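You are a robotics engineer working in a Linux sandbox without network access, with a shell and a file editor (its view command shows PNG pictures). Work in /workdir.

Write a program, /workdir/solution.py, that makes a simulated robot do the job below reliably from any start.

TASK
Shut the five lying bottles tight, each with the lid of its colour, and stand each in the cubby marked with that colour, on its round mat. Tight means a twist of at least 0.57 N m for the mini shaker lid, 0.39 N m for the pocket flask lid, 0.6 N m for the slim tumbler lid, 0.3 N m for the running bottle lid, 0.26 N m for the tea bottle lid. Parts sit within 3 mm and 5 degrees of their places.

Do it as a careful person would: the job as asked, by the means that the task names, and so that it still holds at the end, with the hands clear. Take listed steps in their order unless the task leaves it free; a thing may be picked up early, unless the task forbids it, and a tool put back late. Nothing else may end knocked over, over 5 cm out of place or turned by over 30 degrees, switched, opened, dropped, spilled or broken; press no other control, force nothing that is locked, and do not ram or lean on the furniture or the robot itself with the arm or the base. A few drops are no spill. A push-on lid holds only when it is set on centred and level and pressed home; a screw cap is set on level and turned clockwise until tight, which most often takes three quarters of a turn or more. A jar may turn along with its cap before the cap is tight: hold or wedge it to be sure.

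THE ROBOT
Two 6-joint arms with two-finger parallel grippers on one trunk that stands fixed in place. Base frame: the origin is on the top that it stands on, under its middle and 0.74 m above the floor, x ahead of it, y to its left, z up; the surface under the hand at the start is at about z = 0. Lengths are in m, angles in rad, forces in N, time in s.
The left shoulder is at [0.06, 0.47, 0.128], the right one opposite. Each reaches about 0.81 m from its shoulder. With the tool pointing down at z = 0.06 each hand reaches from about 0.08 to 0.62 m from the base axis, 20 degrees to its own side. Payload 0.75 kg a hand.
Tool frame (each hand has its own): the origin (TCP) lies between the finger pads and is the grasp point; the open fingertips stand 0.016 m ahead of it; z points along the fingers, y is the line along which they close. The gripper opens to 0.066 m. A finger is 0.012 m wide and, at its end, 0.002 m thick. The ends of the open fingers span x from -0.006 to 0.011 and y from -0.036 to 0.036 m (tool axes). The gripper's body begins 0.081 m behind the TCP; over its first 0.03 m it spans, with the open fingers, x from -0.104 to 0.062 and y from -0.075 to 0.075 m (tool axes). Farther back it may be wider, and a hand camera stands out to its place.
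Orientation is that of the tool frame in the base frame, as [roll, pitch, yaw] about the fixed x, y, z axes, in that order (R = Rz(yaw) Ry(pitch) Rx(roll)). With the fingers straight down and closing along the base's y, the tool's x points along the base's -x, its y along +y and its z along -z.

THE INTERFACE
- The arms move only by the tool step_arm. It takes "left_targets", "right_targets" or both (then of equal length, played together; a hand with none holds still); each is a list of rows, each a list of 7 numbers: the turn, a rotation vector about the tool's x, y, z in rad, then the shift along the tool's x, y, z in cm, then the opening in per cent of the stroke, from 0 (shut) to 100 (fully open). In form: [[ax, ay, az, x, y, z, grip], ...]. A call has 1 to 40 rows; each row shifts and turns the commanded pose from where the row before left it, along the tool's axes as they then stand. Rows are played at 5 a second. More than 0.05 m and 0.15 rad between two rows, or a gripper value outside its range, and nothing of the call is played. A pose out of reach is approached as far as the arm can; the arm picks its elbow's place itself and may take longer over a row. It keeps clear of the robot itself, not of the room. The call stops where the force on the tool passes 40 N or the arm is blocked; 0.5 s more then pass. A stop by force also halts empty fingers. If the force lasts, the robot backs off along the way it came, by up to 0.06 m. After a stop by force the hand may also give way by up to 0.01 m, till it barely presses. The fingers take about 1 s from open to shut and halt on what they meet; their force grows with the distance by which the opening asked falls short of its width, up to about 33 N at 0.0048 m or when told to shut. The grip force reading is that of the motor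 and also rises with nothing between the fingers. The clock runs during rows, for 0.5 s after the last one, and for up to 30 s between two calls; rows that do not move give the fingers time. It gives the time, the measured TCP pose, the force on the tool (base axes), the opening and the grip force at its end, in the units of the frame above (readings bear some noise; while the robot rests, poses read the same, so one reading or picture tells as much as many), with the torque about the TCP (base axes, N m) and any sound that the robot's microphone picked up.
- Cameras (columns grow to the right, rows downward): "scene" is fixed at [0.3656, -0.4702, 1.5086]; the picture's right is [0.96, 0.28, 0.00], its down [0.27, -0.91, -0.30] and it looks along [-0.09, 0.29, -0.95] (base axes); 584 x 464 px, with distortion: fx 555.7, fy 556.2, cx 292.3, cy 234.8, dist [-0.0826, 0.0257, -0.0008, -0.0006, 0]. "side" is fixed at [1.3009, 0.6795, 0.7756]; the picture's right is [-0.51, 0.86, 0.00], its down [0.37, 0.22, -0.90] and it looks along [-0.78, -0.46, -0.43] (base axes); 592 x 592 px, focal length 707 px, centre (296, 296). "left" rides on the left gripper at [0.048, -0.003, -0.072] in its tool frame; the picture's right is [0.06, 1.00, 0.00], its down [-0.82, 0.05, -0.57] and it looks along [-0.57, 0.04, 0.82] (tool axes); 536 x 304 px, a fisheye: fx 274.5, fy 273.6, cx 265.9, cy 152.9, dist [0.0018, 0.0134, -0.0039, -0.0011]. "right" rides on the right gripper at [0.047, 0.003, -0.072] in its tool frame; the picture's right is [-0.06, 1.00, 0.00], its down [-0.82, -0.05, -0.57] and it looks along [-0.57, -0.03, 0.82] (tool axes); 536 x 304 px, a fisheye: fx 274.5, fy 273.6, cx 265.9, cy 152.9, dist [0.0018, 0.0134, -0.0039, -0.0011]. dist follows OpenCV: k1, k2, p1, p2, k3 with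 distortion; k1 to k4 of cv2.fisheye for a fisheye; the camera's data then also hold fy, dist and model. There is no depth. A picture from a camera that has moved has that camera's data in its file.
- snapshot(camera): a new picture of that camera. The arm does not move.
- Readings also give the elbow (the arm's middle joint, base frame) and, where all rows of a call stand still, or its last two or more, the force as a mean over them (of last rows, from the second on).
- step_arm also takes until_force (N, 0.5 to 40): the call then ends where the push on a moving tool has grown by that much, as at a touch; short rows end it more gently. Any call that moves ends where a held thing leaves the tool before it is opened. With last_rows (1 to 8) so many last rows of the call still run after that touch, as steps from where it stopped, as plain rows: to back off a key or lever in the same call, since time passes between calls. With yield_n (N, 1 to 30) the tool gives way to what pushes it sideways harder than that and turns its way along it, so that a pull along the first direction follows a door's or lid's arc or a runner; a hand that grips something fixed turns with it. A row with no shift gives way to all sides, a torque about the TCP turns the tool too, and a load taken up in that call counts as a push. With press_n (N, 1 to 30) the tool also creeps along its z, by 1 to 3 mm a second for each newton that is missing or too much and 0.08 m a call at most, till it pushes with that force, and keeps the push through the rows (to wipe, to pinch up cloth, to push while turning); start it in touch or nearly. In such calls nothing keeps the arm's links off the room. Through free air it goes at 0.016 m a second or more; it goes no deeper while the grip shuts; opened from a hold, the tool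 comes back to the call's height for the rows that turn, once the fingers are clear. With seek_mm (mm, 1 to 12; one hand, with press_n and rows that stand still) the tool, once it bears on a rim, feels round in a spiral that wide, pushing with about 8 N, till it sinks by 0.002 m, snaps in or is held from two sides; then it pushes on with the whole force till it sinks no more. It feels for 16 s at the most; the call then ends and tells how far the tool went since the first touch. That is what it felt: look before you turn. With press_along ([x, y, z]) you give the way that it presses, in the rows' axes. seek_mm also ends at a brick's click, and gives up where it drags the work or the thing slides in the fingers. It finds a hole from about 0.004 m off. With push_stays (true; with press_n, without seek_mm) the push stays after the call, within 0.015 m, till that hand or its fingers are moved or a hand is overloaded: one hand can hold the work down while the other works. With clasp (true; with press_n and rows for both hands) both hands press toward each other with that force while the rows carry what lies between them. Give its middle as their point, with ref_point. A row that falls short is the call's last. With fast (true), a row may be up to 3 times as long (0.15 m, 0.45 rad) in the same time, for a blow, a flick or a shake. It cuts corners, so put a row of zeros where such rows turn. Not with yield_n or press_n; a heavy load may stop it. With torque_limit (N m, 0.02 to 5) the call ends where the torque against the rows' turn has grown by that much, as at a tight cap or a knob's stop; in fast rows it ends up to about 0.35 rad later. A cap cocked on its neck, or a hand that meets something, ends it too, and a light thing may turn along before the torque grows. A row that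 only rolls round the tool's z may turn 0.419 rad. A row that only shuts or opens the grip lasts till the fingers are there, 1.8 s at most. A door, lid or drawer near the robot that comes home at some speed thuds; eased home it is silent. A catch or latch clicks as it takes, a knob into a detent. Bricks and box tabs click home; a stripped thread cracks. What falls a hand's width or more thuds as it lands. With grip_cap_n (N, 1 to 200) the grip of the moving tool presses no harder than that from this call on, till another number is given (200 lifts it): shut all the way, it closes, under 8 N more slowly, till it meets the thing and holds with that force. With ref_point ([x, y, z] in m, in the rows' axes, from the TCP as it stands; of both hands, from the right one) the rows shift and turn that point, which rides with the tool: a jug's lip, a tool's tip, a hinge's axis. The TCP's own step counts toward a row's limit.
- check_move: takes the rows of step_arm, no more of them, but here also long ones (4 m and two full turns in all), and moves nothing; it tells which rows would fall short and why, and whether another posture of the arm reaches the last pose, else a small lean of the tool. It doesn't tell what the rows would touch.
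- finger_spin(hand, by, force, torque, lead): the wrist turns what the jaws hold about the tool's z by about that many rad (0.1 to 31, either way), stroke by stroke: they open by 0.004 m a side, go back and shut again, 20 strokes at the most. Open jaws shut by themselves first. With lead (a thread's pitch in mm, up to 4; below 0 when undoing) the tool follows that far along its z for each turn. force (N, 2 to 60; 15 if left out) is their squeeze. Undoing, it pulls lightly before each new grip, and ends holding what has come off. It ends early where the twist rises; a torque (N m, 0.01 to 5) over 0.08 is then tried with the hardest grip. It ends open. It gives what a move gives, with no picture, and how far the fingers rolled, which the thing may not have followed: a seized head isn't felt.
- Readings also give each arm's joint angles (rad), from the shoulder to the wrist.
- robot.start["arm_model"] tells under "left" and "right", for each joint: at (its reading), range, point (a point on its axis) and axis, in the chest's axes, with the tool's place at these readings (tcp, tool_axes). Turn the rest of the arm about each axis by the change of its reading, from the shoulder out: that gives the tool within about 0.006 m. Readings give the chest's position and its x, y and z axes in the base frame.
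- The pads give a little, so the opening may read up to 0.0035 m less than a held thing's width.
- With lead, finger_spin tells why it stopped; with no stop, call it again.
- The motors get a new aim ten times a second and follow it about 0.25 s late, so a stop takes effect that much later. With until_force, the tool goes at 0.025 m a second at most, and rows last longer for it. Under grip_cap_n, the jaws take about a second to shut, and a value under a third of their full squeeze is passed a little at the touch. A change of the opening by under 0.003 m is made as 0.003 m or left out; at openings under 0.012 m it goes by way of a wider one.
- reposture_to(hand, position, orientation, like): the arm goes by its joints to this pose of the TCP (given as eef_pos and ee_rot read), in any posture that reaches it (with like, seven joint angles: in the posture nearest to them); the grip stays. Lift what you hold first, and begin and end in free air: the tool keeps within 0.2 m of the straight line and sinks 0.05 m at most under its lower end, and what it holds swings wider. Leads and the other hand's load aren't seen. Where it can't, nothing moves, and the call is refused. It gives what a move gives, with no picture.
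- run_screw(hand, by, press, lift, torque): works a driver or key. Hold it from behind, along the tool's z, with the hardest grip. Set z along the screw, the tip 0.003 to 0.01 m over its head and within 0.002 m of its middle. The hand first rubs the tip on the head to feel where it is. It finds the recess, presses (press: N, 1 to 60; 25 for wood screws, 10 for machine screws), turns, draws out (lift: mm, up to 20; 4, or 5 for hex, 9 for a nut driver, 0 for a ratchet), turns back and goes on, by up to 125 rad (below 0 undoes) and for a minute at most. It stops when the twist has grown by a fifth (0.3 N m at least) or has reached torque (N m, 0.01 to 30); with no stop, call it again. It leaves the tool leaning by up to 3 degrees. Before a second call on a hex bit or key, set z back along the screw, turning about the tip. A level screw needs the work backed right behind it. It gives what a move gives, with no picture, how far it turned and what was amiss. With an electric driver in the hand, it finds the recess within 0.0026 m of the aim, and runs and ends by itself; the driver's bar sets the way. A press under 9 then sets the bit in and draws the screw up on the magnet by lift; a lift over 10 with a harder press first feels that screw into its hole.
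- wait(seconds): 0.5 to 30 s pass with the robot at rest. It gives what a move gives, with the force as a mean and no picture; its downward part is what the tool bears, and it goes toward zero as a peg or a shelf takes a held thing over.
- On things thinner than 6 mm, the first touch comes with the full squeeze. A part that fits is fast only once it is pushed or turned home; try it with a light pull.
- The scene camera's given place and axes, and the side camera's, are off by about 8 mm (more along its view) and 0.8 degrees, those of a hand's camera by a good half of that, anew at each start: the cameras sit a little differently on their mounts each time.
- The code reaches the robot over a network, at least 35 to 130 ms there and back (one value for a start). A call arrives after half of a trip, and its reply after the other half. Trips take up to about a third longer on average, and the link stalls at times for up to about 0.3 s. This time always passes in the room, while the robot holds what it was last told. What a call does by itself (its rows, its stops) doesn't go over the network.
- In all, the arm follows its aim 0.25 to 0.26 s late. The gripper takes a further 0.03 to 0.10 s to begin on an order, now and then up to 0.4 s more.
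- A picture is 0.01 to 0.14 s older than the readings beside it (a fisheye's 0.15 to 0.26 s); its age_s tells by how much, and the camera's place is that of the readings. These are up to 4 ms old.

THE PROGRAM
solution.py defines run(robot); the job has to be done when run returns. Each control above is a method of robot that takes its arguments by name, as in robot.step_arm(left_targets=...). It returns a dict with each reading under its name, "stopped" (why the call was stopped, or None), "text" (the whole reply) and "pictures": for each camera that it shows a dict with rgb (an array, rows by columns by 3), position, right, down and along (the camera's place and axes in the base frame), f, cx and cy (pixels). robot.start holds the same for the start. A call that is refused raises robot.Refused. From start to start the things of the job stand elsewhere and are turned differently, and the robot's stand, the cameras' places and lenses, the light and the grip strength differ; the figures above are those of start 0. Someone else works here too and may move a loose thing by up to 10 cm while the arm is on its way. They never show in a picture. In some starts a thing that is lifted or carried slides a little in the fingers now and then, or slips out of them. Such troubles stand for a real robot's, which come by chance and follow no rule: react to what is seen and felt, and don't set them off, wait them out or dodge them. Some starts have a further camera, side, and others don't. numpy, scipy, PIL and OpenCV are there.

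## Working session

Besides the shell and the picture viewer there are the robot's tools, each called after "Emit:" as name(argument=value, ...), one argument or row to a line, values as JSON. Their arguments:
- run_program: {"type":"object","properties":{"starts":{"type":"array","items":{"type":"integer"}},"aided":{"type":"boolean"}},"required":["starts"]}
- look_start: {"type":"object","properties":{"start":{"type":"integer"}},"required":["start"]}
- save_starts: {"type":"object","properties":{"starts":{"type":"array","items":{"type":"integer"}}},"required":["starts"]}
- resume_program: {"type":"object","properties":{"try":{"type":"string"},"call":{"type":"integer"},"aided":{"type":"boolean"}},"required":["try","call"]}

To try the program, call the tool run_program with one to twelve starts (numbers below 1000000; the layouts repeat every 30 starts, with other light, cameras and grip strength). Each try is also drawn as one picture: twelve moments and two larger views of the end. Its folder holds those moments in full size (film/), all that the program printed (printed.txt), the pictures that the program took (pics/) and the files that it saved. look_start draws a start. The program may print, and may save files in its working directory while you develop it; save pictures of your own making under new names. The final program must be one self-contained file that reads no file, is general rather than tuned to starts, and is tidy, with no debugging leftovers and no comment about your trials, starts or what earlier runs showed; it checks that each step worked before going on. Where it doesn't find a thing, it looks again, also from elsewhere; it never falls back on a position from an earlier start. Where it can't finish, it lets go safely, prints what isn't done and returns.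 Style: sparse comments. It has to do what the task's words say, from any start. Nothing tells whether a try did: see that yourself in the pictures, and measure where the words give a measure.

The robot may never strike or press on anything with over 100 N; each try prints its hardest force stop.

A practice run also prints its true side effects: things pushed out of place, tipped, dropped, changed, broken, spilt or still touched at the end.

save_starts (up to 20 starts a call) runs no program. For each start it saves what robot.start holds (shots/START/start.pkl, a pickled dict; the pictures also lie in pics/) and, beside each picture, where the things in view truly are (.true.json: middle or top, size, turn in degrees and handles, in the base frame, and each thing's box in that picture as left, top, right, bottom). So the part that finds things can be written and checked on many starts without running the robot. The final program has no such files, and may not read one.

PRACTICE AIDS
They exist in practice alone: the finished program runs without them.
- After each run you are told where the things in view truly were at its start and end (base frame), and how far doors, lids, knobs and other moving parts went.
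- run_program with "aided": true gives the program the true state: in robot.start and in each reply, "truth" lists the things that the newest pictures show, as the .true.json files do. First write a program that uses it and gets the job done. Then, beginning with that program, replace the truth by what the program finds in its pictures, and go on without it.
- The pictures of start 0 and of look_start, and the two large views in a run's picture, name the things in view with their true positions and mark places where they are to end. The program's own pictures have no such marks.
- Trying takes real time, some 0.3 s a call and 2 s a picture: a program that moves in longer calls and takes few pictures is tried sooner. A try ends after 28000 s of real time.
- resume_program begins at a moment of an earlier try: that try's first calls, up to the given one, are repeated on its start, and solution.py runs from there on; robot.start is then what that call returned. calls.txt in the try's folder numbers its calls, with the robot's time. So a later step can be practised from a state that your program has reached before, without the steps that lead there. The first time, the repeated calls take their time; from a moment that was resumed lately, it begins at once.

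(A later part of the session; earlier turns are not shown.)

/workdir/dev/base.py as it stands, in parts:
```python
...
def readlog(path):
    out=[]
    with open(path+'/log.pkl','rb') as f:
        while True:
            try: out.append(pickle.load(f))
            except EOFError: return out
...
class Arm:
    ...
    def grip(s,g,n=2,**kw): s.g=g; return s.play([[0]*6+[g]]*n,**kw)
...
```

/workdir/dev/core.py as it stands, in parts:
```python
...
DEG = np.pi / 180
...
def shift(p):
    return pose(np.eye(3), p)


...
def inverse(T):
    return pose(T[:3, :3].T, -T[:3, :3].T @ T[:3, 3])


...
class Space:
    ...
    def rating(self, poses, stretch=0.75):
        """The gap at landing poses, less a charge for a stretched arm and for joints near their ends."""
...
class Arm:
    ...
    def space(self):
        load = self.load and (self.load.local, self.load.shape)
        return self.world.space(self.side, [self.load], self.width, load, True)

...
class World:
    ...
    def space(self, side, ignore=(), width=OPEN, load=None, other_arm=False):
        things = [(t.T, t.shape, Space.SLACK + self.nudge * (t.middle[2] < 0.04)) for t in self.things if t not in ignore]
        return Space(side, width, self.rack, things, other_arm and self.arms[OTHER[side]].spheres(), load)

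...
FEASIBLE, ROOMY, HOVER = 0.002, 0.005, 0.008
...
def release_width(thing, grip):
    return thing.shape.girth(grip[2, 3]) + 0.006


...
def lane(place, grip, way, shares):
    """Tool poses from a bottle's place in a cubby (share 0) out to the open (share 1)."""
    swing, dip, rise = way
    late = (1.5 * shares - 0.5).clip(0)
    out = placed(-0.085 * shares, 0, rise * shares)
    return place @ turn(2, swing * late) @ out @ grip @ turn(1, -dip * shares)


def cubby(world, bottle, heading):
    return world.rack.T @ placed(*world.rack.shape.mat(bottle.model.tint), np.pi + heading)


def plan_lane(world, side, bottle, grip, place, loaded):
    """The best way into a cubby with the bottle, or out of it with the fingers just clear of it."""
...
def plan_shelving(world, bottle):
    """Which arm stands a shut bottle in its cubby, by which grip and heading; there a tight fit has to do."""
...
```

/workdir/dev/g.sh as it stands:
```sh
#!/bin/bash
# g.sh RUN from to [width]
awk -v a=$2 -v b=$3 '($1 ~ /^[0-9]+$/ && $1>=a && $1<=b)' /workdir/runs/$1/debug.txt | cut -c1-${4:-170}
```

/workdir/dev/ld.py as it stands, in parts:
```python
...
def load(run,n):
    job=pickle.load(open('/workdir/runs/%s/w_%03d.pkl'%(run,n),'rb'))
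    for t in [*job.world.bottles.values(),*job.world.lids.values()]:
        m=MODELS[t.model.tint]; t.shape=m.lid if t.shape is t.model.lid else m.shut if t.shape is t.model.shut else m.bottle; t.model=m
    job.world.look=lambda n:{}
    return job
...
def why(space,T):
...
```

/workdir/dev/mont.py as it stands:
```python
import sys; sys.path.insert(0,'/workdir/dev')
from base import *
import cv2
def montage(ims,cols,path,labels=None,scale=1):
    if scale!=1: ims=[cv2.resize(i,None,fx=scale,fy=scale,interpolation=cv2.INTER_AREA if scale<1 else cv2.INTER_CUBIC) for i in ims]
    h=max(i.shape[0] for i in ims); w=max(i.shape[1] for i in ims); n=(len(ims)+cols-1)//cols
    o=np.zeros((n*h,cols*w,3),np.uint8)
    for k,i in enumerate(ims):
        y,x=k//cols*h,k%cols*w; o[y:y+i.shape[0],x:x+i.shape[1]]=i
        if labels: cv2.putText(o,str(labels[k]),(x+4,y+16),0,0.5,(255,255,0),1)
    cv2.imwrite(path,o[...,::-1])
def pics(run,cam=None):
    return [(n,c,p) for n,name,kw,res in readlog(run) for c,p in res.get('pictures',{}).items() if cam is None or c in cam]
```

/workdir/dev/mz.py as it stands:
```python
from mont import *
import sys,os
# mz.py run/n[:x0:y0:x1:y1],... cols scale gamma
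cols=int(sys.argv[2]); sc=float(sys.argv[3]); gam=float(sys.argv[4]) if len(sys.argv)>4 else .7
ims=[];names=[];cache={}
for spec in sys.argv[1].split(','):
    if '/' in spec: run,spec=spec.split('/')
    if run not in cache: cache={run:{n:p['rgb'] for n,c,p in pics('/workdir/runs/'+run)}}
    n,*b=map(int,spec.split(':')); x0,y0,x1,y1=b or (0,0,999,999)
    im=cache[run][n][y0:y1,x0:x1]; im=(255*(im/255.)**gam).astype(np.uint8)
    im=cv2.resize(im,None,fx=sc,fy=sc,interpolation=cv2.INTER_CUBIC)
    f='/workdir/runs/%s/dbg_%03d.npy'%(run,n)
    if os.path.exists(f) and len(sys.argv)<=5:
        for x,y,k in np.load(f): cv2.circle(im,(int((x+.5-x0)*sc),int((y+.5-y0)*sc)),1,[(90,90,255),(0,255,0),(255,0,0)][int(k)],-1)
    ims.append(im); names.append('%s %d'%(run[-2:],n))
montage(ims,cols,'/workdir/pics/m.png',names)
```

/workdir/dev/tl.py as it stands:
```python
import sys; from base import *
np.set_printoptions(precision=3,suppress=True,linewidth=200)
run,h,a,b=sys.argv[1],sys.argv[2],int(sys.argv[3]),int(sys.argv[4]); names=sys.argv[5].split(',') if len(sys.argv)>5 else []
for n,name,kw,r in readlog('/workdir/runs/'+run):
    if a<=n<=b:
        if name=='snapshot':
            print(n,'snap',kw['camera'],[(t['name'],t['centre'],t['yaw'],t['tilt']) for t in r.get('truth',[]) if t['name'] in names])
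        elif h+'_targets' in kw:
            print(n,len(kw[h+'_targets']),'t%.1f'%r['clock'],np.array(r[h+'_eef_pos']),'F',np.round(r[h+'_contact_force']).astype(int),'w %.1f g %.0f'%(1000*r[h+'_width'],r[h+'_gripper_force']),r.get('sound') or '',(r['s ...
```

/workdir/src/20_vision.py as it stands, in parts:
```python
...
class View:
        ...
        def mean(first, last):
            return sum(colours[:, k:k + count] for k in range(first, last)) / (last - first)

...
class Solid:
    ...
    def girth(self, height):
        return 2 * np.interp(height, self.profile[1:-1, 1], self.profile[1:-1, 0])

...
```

```bash
cd /workdir; sh dev/g.sh 028_start4014 428 441 150; grep -A9 "^441 Traceback" runs/028_start4014/debug.txt | grep -E "line|self\.|arm\." | cut -c1-150; echo; sh dev/g.sh 028_start4014 658 680 150| grep -v Traceback; echo; sh dev/g.sh 028_start9028 212 223 150; grep -A12 "^223 Traceback" runs/028_start9028/debug.txt | grep -E "line" | cut -c1-150; echo;  sh dev/g.sh 028_start10022 108 160 150 | grep -v -E "Traceback|look (left|scene|side)"
```

```text
428 look right d0.3 pi:76/6(-2,0,-0) 
429   glide r [ 0.   0.8 -1.4  0.2  0.2  0.2] q3 2.07
430 look right d0.3 pi:73/8(-2,-0,-0) 
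431   glide r [ 0.4 -0.5 -0.8 -0.2 -0.1 -0. ] q3 2.17
432 look right d0.5 pi:56/4(-1,-0,-0) 
432 > close_on right pi
434   glide r [-1.9  0.3 -3.9  0.1  0.6  0. ] q3 2.14
435 look right d0.0 pi*:52/3(-1,-0,-2) 
435 > stand right
437 look right d1.0 pi*:46/8(-3,-0,-0) 
438   glide r [ 2.4  1.7  4.   0.6 -0.5  0.1] q3 1.43
439   glide r [-0.2 -0.2  1.9  0.3 -0.1 -0.1] q3 1.45
439 > release right
441 look right d2.4 pi:26/0(24,229,27|90d) 
441 > close_on right pi
441 Setback: the right arm cannot go straight there
441 Traceback (most recent call last):
441 > let_go
441 > free_hand left
  File "/workdir/dev/core.py", line 1578, in close_on
    arm.settle(twirled(thing.T, toward) @ grip)
  File "/workdir/dev/core.py", line 1000, in settle
    self.glide(T)
  File "/workdir/dev/wrap.py", line 47, in glide

659   glide r [-0.8 -1.9 -3.3 -0.3  0.  -0.2] q3 1.71
660 look right d0.8 pi*:51/7(-2,-3,0) 
660 > stand right
662 look right d0.0 pi*:33/10(-3,0,-2) 
663   glide r [ 1.1  0.9 -1.3 -0.5  0.6 -0.2] q3 1.43
664   glide r [ 0.8  0.8  1.4  0.3  0.2 -0.2] q3 1.44
665   glide r [ 0.6  0.7  4.3  0.8  0.2 -0.2] q3 1.44
665 > release right
667 look right d3.6 pi:41/0(21,224,27|90d) 
667 > close_on right pi
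667 Setback: the right arm cannot go straight there
667 > let_go
667 > free_hand left
668 > free_hand right
669 > put_aside left
669 > stand left
671 look left d0.4 rack:13/0 piL*:74/0(-3,-2,-1) 
672   glide l [ 9.1 -7.3 30.  -3.1 -2.1  0. ] q3 0.95
673   event None stopped in row 6 (left hand): the force on the tool passed its limit at 43 N (the readings are from after the stop); the commanded po
673 Setback: the left arm was stopped: stopped in row 6 (left hand): the force on the tool passed its limit at 43 N (the readings are from after the s
673 > free_hand left
674 > put_aside left
674 > stand left
676 look left d0.5 rack:13/0 piL*:80/0(-2,-1,-1) 
677   glide l [ 5.9 -8.7 16.1 -2.6 -1.3  0.3] q3 0.95
678   glide l [ 6.1 -9.  22.5 -3.3 -2.1  0.1] q3 0.98
678 > release left
680   glide l [ -7.1  11.2 -32.9   4.6   3.    0. ] q3 0.93

212   roll 2.76 of 3.14 {'torque_limit': 0.15} STOP tw -0.46 hw 50.8 turned 6.3 
215   glide l [ 1.8  1.3  6.4 -0.3 -0.4  0.5] q3 0.76
216   glide l [ 0.4  0.2  1.1 -0.3 -0.4  0.3] q3 0.78
219   roll 0.26 of 0.30 {'torque_limit': 0.72}  tw 0.91 hw 50.8 turned 9.1 
221 > release right
223 look right d0.5 bl:20/1(3,-3,-0) crS:31/1(12,127,28|90d) piL:10/4(0,-3,0) 
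223 > close_on right crS
223 Setback: the right arm cannot go straight there
223 Traceback (most recent call last):
223 > let_go
223 > free_hand left
  File "/workdir/dev/core.py", line 1578, in close_on
  File "/workdir/dev/core.py", line 1000, in settle
  File "/workdir/dev/wrap.py", line 47, in glide
  File "/workdir/dev/core.py", line 975, in glide

108   glide r [-0.2 -0.7 -1.5 -0.2 -0.2 -0. ] q3 1.51
109   glide r [ 0.1 -0.3 -1.5 -0.2  0.3  0.1] q3 1.51
110 look right d0.5 rack:33/0 blS:186/5(6,-2,0) gr:49/0(3,-0,-1) crL:12/0(5,-2,0) orL:18/0(4,-2,0) 
110 > close_on right blS
111   glide r [ 0.9  0.7 -1.2  0.1  0.1 -0.1] q3 1.51
112   glide r [ 0.6  0.6 -0.6  0.2  0.  -0.1] q3 1.51
113   glide r [-0.2  0.   1.1  0.1 -0.1 -0.1] q3 1.51
114   glide r [-0.1 -0.   0.8 -0.1  0.  -0.2] q3 1.51
116   glide r [-0.6 -0.7 -6.4 -0.4  0.6 -0.1] q3 1.50
117 look right d0.7 rack:25/0 blS*:177/4(4,-2,0|2d) gr:57/0(3,-1,-1) 
117 > carry_in right
119 look right d0.5 rack:39/0 blS*:161/5(8,-0,-0) cr:16/1(8,2,0|3d) gr:45/1(4,-1,-1) or:17/1(8,-2,-0) orL:28/0(4,-3,0) 
120   event None stopped in row 4 (right hand): the force on the tool passed its limit at 44 N (the readings are from after the stop); the commanded p
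120 Setback: the right arm was stopped: stopped in row 4 (right hand): the force on the tool passed its limit at 44 N (the readings are from after the
120 > let_go
120 > free_hand left
121   glide l [ 0.5 -0.4 -3.3 -0.2  0.6 -0.2] q3 1.71
121 > free_hand right
123   glide r [-1.3  0.8 -1.2 -0.3 -0.1  0.1] q3 1.87
123 > put_aside right
123 > stand right
125 look right d0.0 blS*:155/0(12,0,1|4d) 
126   glide r [-0.5 -0.2  0.4  0.2  0.4  0.2] q3 2.23
127   glide r [ 0.6  0.3  2.9 -0.3  0.6  0.2] q3 2.23
127 > release right
129   glide r [-0.5  0.1 -1.8 -0.1 -0.1 -0.2] q3 2.09
130 look right d0.8 blS:150/3(8,0,0) 
131 > survey
141 look right d0.9 rack:9/0 pi:50/1(8,-2,-0) blS:28/0(9,0,0) cr:24/5(7,-2,0) or:37/0(7,-1,-0) 
143 look right d0.3 pi:50/0(8,-2,-0) blS:15/0(10,1,0) cr:39/0(7,-2,0) or:40/0(7,-1,-0) piL:19/0(5,-1,0) crL:22/0(5,-0,0) grL:26/0(6,-0,0) orL:13/0(4,-
145 look right d0.8 rack:177/1 pi:17/2(8,-2,-0) cr:52/0(7,-2,0) gr:36/0(3,-1,-1) or:43/0(7,-2,-0) crL:20/1(5,-1,0) orL:47/0(4,-1,0) 
146 > next_step
147 STEP shelve blS r 294.8 
147 > pick right blS
149 look right d0.8 blS:146/7(9,1,0) 
150   glide r [-0.9  0.7 -0.8 -0.3  0.8  0.4] q3 1.93
151 look right d0.1 blS:149/5(9,1,0) 
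152   glide r [-0.7 -0.3  0.7  0.  -0.   0.2] q3 1.94
153   glide r [-0.5  0.   0.6  0.1  0.3 -0.1] q3 2.09
154 look right d0.3 blS:172/4(9,1,0) 
154 > close_on right blS
156   glide r [-0.9 -0.2 -1.5  0.2  0.   0.1] q3 2.07
157 look right d0.0 blS*:161/1(8,1,1) 
157 > carry_in right
157 Setback: no clear way for the right arm
157 > let_go
157 > free_hand left
158   glide l [-0.6 -0.1 -0.9 -0.2  0.6 -0.2] q3 1.70
158 > free_hand right
159 > put_aside right
159 > stand right
```

```bash
cd /workdir/dev; python3 tl.py 028_start4014 right 437 441 "mini shaker"; python3 tl.py 028_start9028 right 219 224 "slim tumbler";  python3 mz.py 028_start4014/437,441,667,028_start9028/223,028_start3015/349,350 2 1.4
```

```text
437 snap right [('mini shaker', [0.378, 0.029, 0.099], -160.0, 1)]
438 5 t778.1 [0.38  0.031 0.107] F [-1 -1  3] w 52.8 g 33  
439 5 t779.6 [0.377 0.029 0.096] F [2 0 4] w 52.8 g 32  
440 2 t780.8 [0.378 0.029 0.097] F [ 3  2 -1] w 65.7 g 0  
441 snap right [('mini shaker', [0.374, 0.031, 0.073], -160.0, 0)]
222 2 t411.2 [0.344 0.021 0.081] F [-1  2 -1] w 65.9 g 0  
223 snap right [('slim tumbler', [0.346, 0.017, 0.068], -165.0, 0)]
```

View /workdir/pics/m.png

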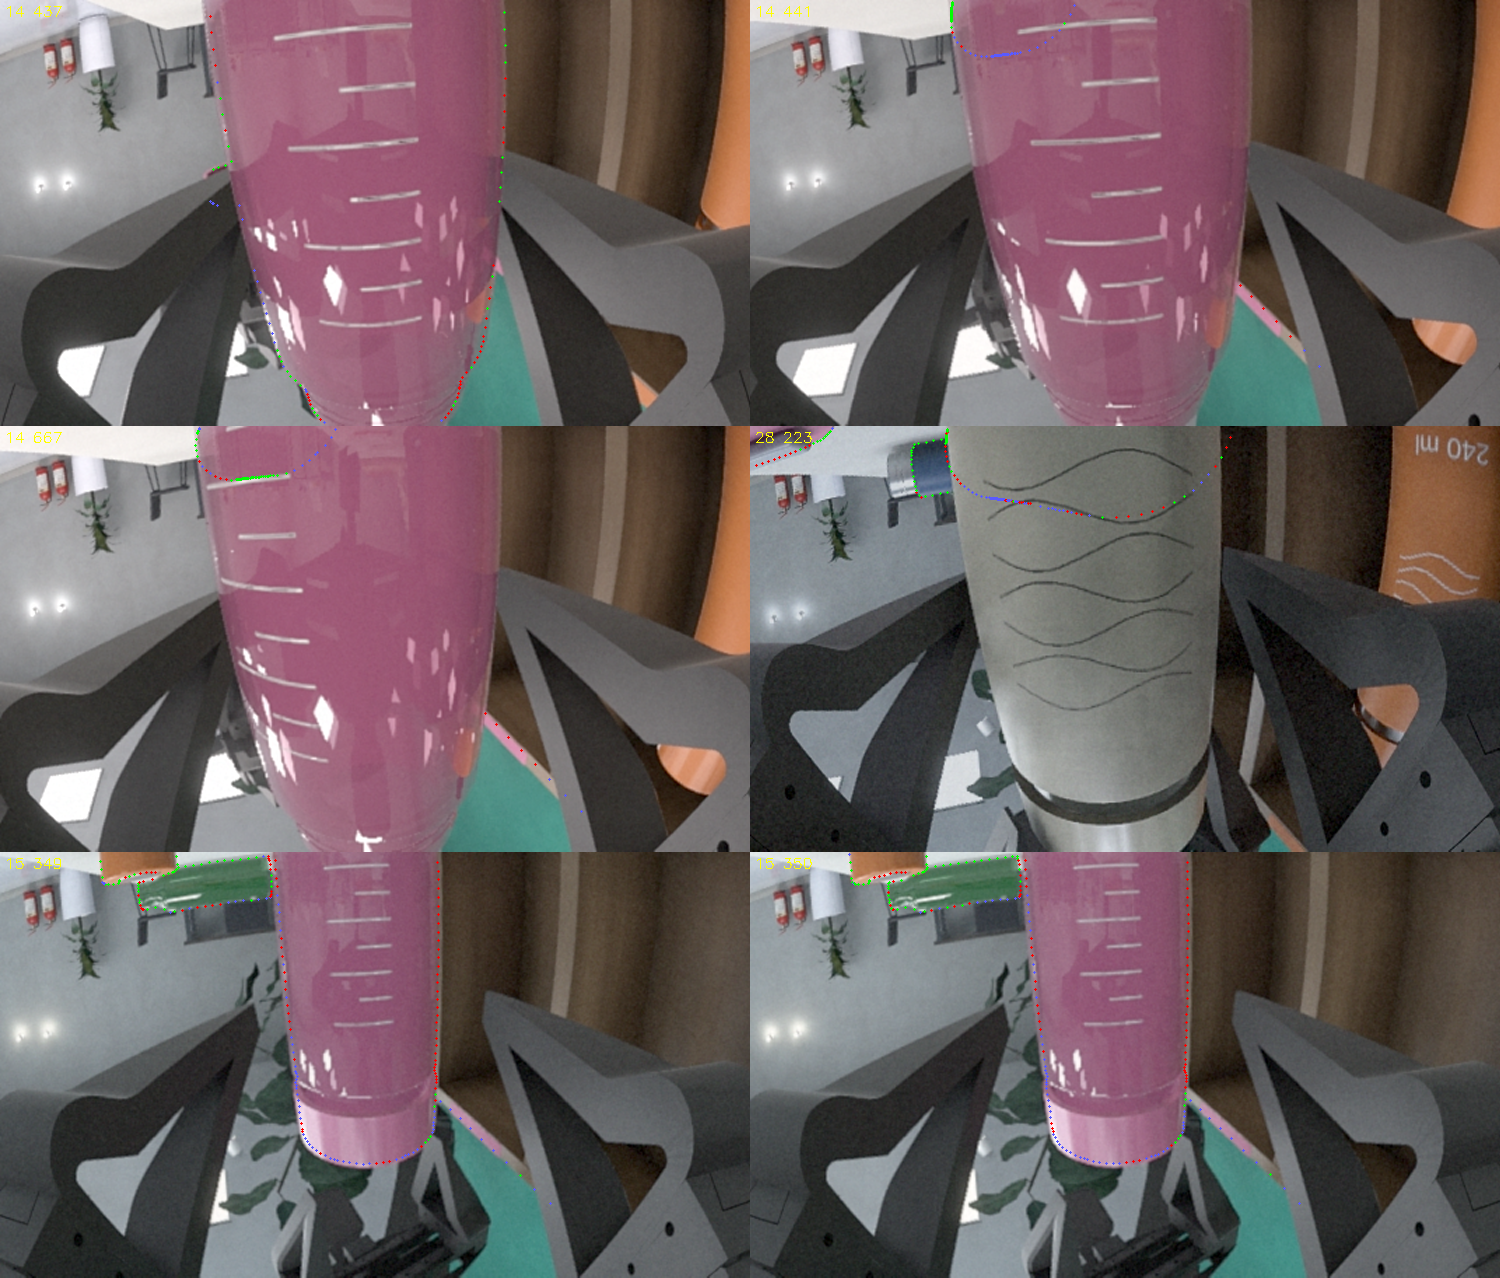

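```bash
cd /workdir/dev; ls ../runs/028_start2021/w_1* ../runs/028_start10022/w_1* ../runs/028_start5023/w_3*; python3 tl.py 028_start2021 right 133 143 "pocket flask,tea bottle,slim tumbler,mini shaker"; python3 tl.py 028_start10022 right 116 123 "pocket flask,tea bottle,slim tumbler,mini shaker"; python3 tl.py 028_start5023 left 366 388 "tea bottle"; python3 mz.py 028_start2021/136,028_start10022/119,028_start5023/382,384 2 1.4
```

```text
../runs/028_start10022/w_101.pkl
../runs/028_start10022/w_146.pkl
../runs/028_start10022/w_182.pkl
../runs/028_start2021/w_119.pkl
../runs/028_start2021/w_166.pkl
../runs/028_start5023/w_307.pkl
../runs/028_start5023/w_343.pkl
133 5 t258.4 [ 0.334 -0.027  0.16 ] F [ 2  1 -9] w 46.1 g 34  
134 snap right [('mini shaker', [0.266, -0.346, 0.028], 82.0, 90), ('pocket flask', [0.34, -0.024, 0.098], -21.0, 1), ('slim tumbler', [0.438, -0.147, 0.027], 88.0, 90), ('tea bottle', [0.368, -0.252, 0.026], 85.0, 90)]
135 19 t264.1 [ 0.275 -0.263  0.193] F [-2  4  1] w 46.1 g 32  
136 snap right [('mini shaker', [0.266, -0.346, 0.028], 82.0, 90), ('pocket flask', [0.279, -0.263, 0.13], 21.0, 1), ('slim tumbler', [0.438, -0.147, 0.027], 88.0, 90), ('tea bottle', [0.368, -0.252, 0.026], 85.0, 90)]
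137 4 t265.8 [ 0.275 -0.264  0.193] F [ 8 12  1] w 46.0 g 32  
138 3 t267.0 [ 0.275 -0.264  0.193] F [20 16  0] w 46.0 g 33  
139 3 t268.1 [ 0.275 -0.264  0.193] F [28 22 -2] w 46.0 g 33  
140 3 t269.3 [ 0.275 -0.264  0.193] F [-1  0 -1] w 46.1 g 33  stopped in row 3 (right hand): the force on the tool passed 
142 2 t272.1 [ 0.275 -0.264  0.193] F [ 4  0 -2] w 46.1 g 33  
143 8 t274.2 [ 0.292 -0.282  0.223] F [ 0  0 -6] w 46.1 g 32  
116 5 t230.4 [ 0.347 -0.036  0.176] F [ 0  0 -8] w 46.5 g 33  
117 snap right [('mini shaker', [0.336, -0.409, 0.028], 77.0, 90), ('pocket flask', [0.341, -0.029, 0.097], -34.0, 1), ('slim tumbler', [0.353, -0.227, 0.027], 84.0, 90), ('tea bottle', [0.371, -0.306, 0.026], 88.0, 90)]
118 18 t236.3 [ 0.285 -0.318  0.209] F [ 4  0 24] w 46.5 g 33  
119 snap right [('mini shaker', [0.336, -0.409, 0.028], 77.0, 90), ('pocket flask', [0.282, -0.308, 0.13], -20.0, 4), ('slim tumbler', [0.353, -0.227, 0.027], 84.0, 90), ('tea bottle', [0.371, -0.306, 0.026], 88.0, 90)]
120 5 t238.1 [ 0.285 -0.318  0.208] F [2 0 1] w 46.5 g 34  stopped in row 4 (right hand): the force on the tool passed 
122 2 t240.8 [ 0.285 -0.318  0.208] F [ 5 -1  0] w 46.5 g 32  
123 8 t243.0 [ 0.3   -0.336  0.239] F [ 0  1 -7] w 46.5 g 32  
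366 snap left [('tea bottle', [0.284, 0.028, 0.105], 158.0, 6)]
367 8 t652.7 [ 0.246 -0.001  0.164] F [-11  14  -3] w 49.4 g 33  
368 snap left [('tea bottle', [0.251, 0.005, 0.101], 146.0, 3)]
369 7 t654.9 [ 0.213 -0.005  0.156] F [ 12 -15  -3] w 49.4 g 33  
370 snap left [('tea bottle', [0.215, 0.0, 0.094], 144.0, 0)]
371 3 t656.3 [ 0.212 -0.004  0.157] F [ 11 -16  -3] w 49.4 g 33  
372 4 t657.7 [ 0.211 -0.004  0.151] F [ 0 -2  2] w 49.4 g 33  
373 4 t659.2 [ 0.212 -0.004  0.157] F [-2  1 -7] w 49.4 g 33  
374 snap left [('tea bottle', [0.213, 0.0, 0.096], 143.0, 1)]
375 4 t660.9 [ 0.212 -0.004  0.15 ] F [ 1 -2  2] w 49.4 g 33  
376 2 t662.1 [ 0.212 -0.006  0.151] F [ 2 -6 -1] w 55.4 g 0  
377 10 t664.7 [0.263 0.011 0.157] F [ 12 -14   0] w 56.4 g 0  
378 snap left [('tea bottle', [0.212, 0.0, 0.087], 144.0, 0)]
379 3 t666.2 [0.263 0.01  0.158] F [ 12 -13   1] w 56.4 g 0  
380 3 t667.4 [0.261 0.009 0.158] F [ 6 -7 -1] w 56.4 g 0  
381 6 t669.2 [ 0.239 -0.001  0.157] F [-10  13  -1] w 56.4 g 0  
382 snap left [('tea bottle', [0.212, 0.0, 0.087], 144.0, 0)]
383 7 t671.5 [ 0.217 -0.005  0.15 ] F [ 14 -16  -2] w 55.0 g 0  
384 snap left [('tea bottle', [0.212, 0.0, 0.087], 144.0, 0)]
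385 4 t673.1 [ 0.216 -0.005  0.15 ] F [ 22 -26   1] w 53.8 g 0  
386 4 t674.6 [ 0.217 -0.006  0.151] F [-5  3 -1] w 55.2 g 0  stopped in row 4 (left hand): the force on the tool passed i
388 6 t678.4 [ 0.235 -0.002  0.16 ] F [-12  13  -1] w 57.1 g 0  
```

View /workdir/pics/m.png

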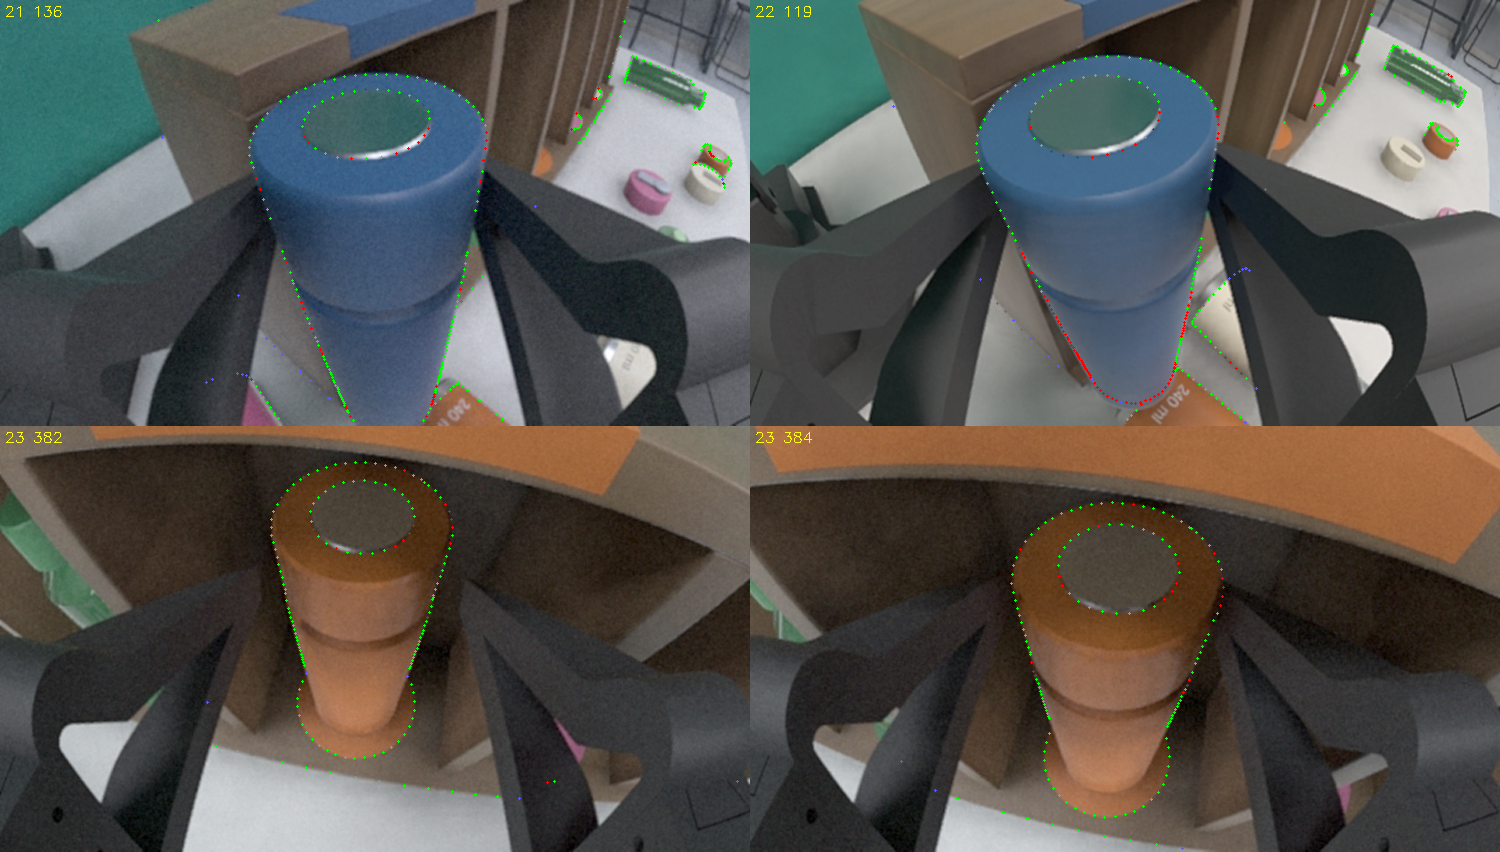

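```bash
cd /workdir/dev; cat > t5.py <<'E'
from ld import *
for run,n,tint in (('028_start2021',119,'blue'),('028_start10022',101,'blue'),('028_start5023',343,'orange')):
    j=load(run,n); w=j.world; b=w.bottles[tint]; sc,(_,side,grip,h)=plan_shelving(w,b); print(run,'sc %.1f'%(sc*1000),side,'h %.1f'%(h/DEG),'pitch %.1f'%(-np.arcsin(grip[2,2])/DEG))
    place=shift(Z*HOVER)@cubby(w,b,h); room,way=plan_lane(w,side,b,grip,place,True); print(' lane %.1f'%(room*1000),way/[DEG,DEG,.001])
    sp=w.space(side,[b],b.shape.girth(grip[2,3]),(inverse(grip),b.shape)); P=lane(place,grip,way,np.linspace(.125,1,8)); print(' all',sp.rating(P,.6)*1000); sp.things=[]; print(' rack',sp.rating(P,.6)*1000,why(sp,P[-1]))
    print(' final',why(w.space(side,[b],release_width(b,grip)),cubby(w,b,h)@grip))
E
OMP_NUM_THREADS=1 python3 t5.py; cat > fin.py <<'E'
"""last estimated offset from the mat against the truth"""
import re,glob,sys,numpy as np
from base import readlog
N={'bl':('pocket flask',-2),'gr':('running bottle',-1),'or':('tea bottle',0),'pi':('mini shaker',1),'cr':('slim tumbler',2)}
R={k:[] for k in N}
for d in sorted(sum((glob.glob('/workdir/runs/'+p) for p in sys.argv[1].split(',')),[])):
    s=int(d.split('start')[1])%30; x0,y0=(.2135,.05) if s in(0,4,9,11,17,21,26,27) else (.1635,0) if s in (6,7,14,15,20,22) else (.2135,0)
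    last={}
    for n,k,kw,r in readlog(d):
        for t in r.get('truth',[]) if k=='snapshot' else []: last[t['name']]=t
    txt=open(d+'/debug.txt').read()
    for k,(name,i) in N.items():
        m=re.findall(r'off %sS  \[ *(-?[\d.]+) +(-?[\d.]+) *\]'%k,txt); t=last[name]
        e=(np.array(t['centre'][:2])-[x0,y0+.128*i])*1000
        if m and np.abs(e).max()<9: R[k].append([*map(float,m[-1]),*e,len(m)-2,s,x0])
for k,a in R.items():
    a=np.array(a); d=a[:,2:4]-a[:,:2]; r=np.hypot(a[:,2],a[:,3]); print(k,len(a),'true mean',a[:,2:4].mean(0).round(1),'sd',a[:,2:4].std(0).round(1),'| true-est',d.mean(0).round(1),d.std(0).round(1),'| worst',np.sort(r)[-4:].round(1),'re-entries %.1f'%a[:,4].mean())
E
python3 fin.py '021_*,022_*,028_*'
```

```text
028_start2021 sc 3.0 right h -6.0 pitch 10.0
 lane -2.0 [-40.   0.  30.]
 all [ 2.46  4.23  5.94  7.59  7.31  2.21 -1.98 -0.93]
 rack [ 2.46  4.23  5.94  7.59  7.31  2.21 -1.58 -0.93] up 173.4 fore 147.7 hand 79.1 fing -0.9 q3 2.04 q5 1.92
 final up 124.1 fore 59.4 hand 26.3 fing 2.4 q3 1.76 q5 2.09
028_start10022 sc 3.2 right h -6.0 pitch 17.5
 lane -1.8 [-40.   0.  12.]
 all [ 1.72  4.19  6.42  7.    7.33  1.79 -1.83 -1.28]
 rack [ 1.72  4.19  6.42  7.    7.33  1.79 -1.83 -1.25] up 134.3 fore 136.7 hand 69.4 fing -1.3 q3 2.00 q5 1.94
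 final up 107.1 fore 63.3 hand 17.4 fing 2.3 q3 1.83 q5 2.08
028_start5023 sc 4.6 right h -6.0 pitch 25.0
 lane -0.4 [-20.  16.  12.]
 all [ 3.27 -0.36  0.67 10.08 11.31 14.21 15.51 19.54]
 rack [ 3.27 -0.36  0.67 10.08 11.31 14.21 15.51 19.54] up 56.3 fore 76.7 hand 59.6 fing 19.9 q3 1.07 q5 1.75
 final up 5.4 fore 14.4 hand 7.7 fing 0.7 q3 0.84 q5 1.99
bl 29 true mean [-0.4 -0.3] sd [1.  0.6] | true-est [-0.7  0.1] [0.7 0.4] | worst [1.8 1.8 1.8 2.5] re-entries 1.1
gr 26 true mean [-0.2  0.1] sd [1.  0.8] | true-est [0.1 0.1] [0.5 0.4] | worst [1.8 1.8 1.8 2.1] re-entries 1.9
or 30 true mean [-0.6 -0.1] sd [1.1 0.7] | true-est [-0.3 -0.1] [0.8 0.4] | worst [1.8 1.8 2.5 2.7] re-entries 1.5
pi 28 true mean [0.5 0.2] sd [0.8 0.7] | true-est [-0.1 -0.1] [0.5 0.3] | worst [1.5 1.8 2.1 2.5] re-entries 1.4
cr 27 true mean [ 0.7 -0.2] sd [1.1 0.7] | true-est [-0.1 -0.2] [0.8 0.4] | worst [2.1 2.5 2.5 2.5] re-entries 2.1
```

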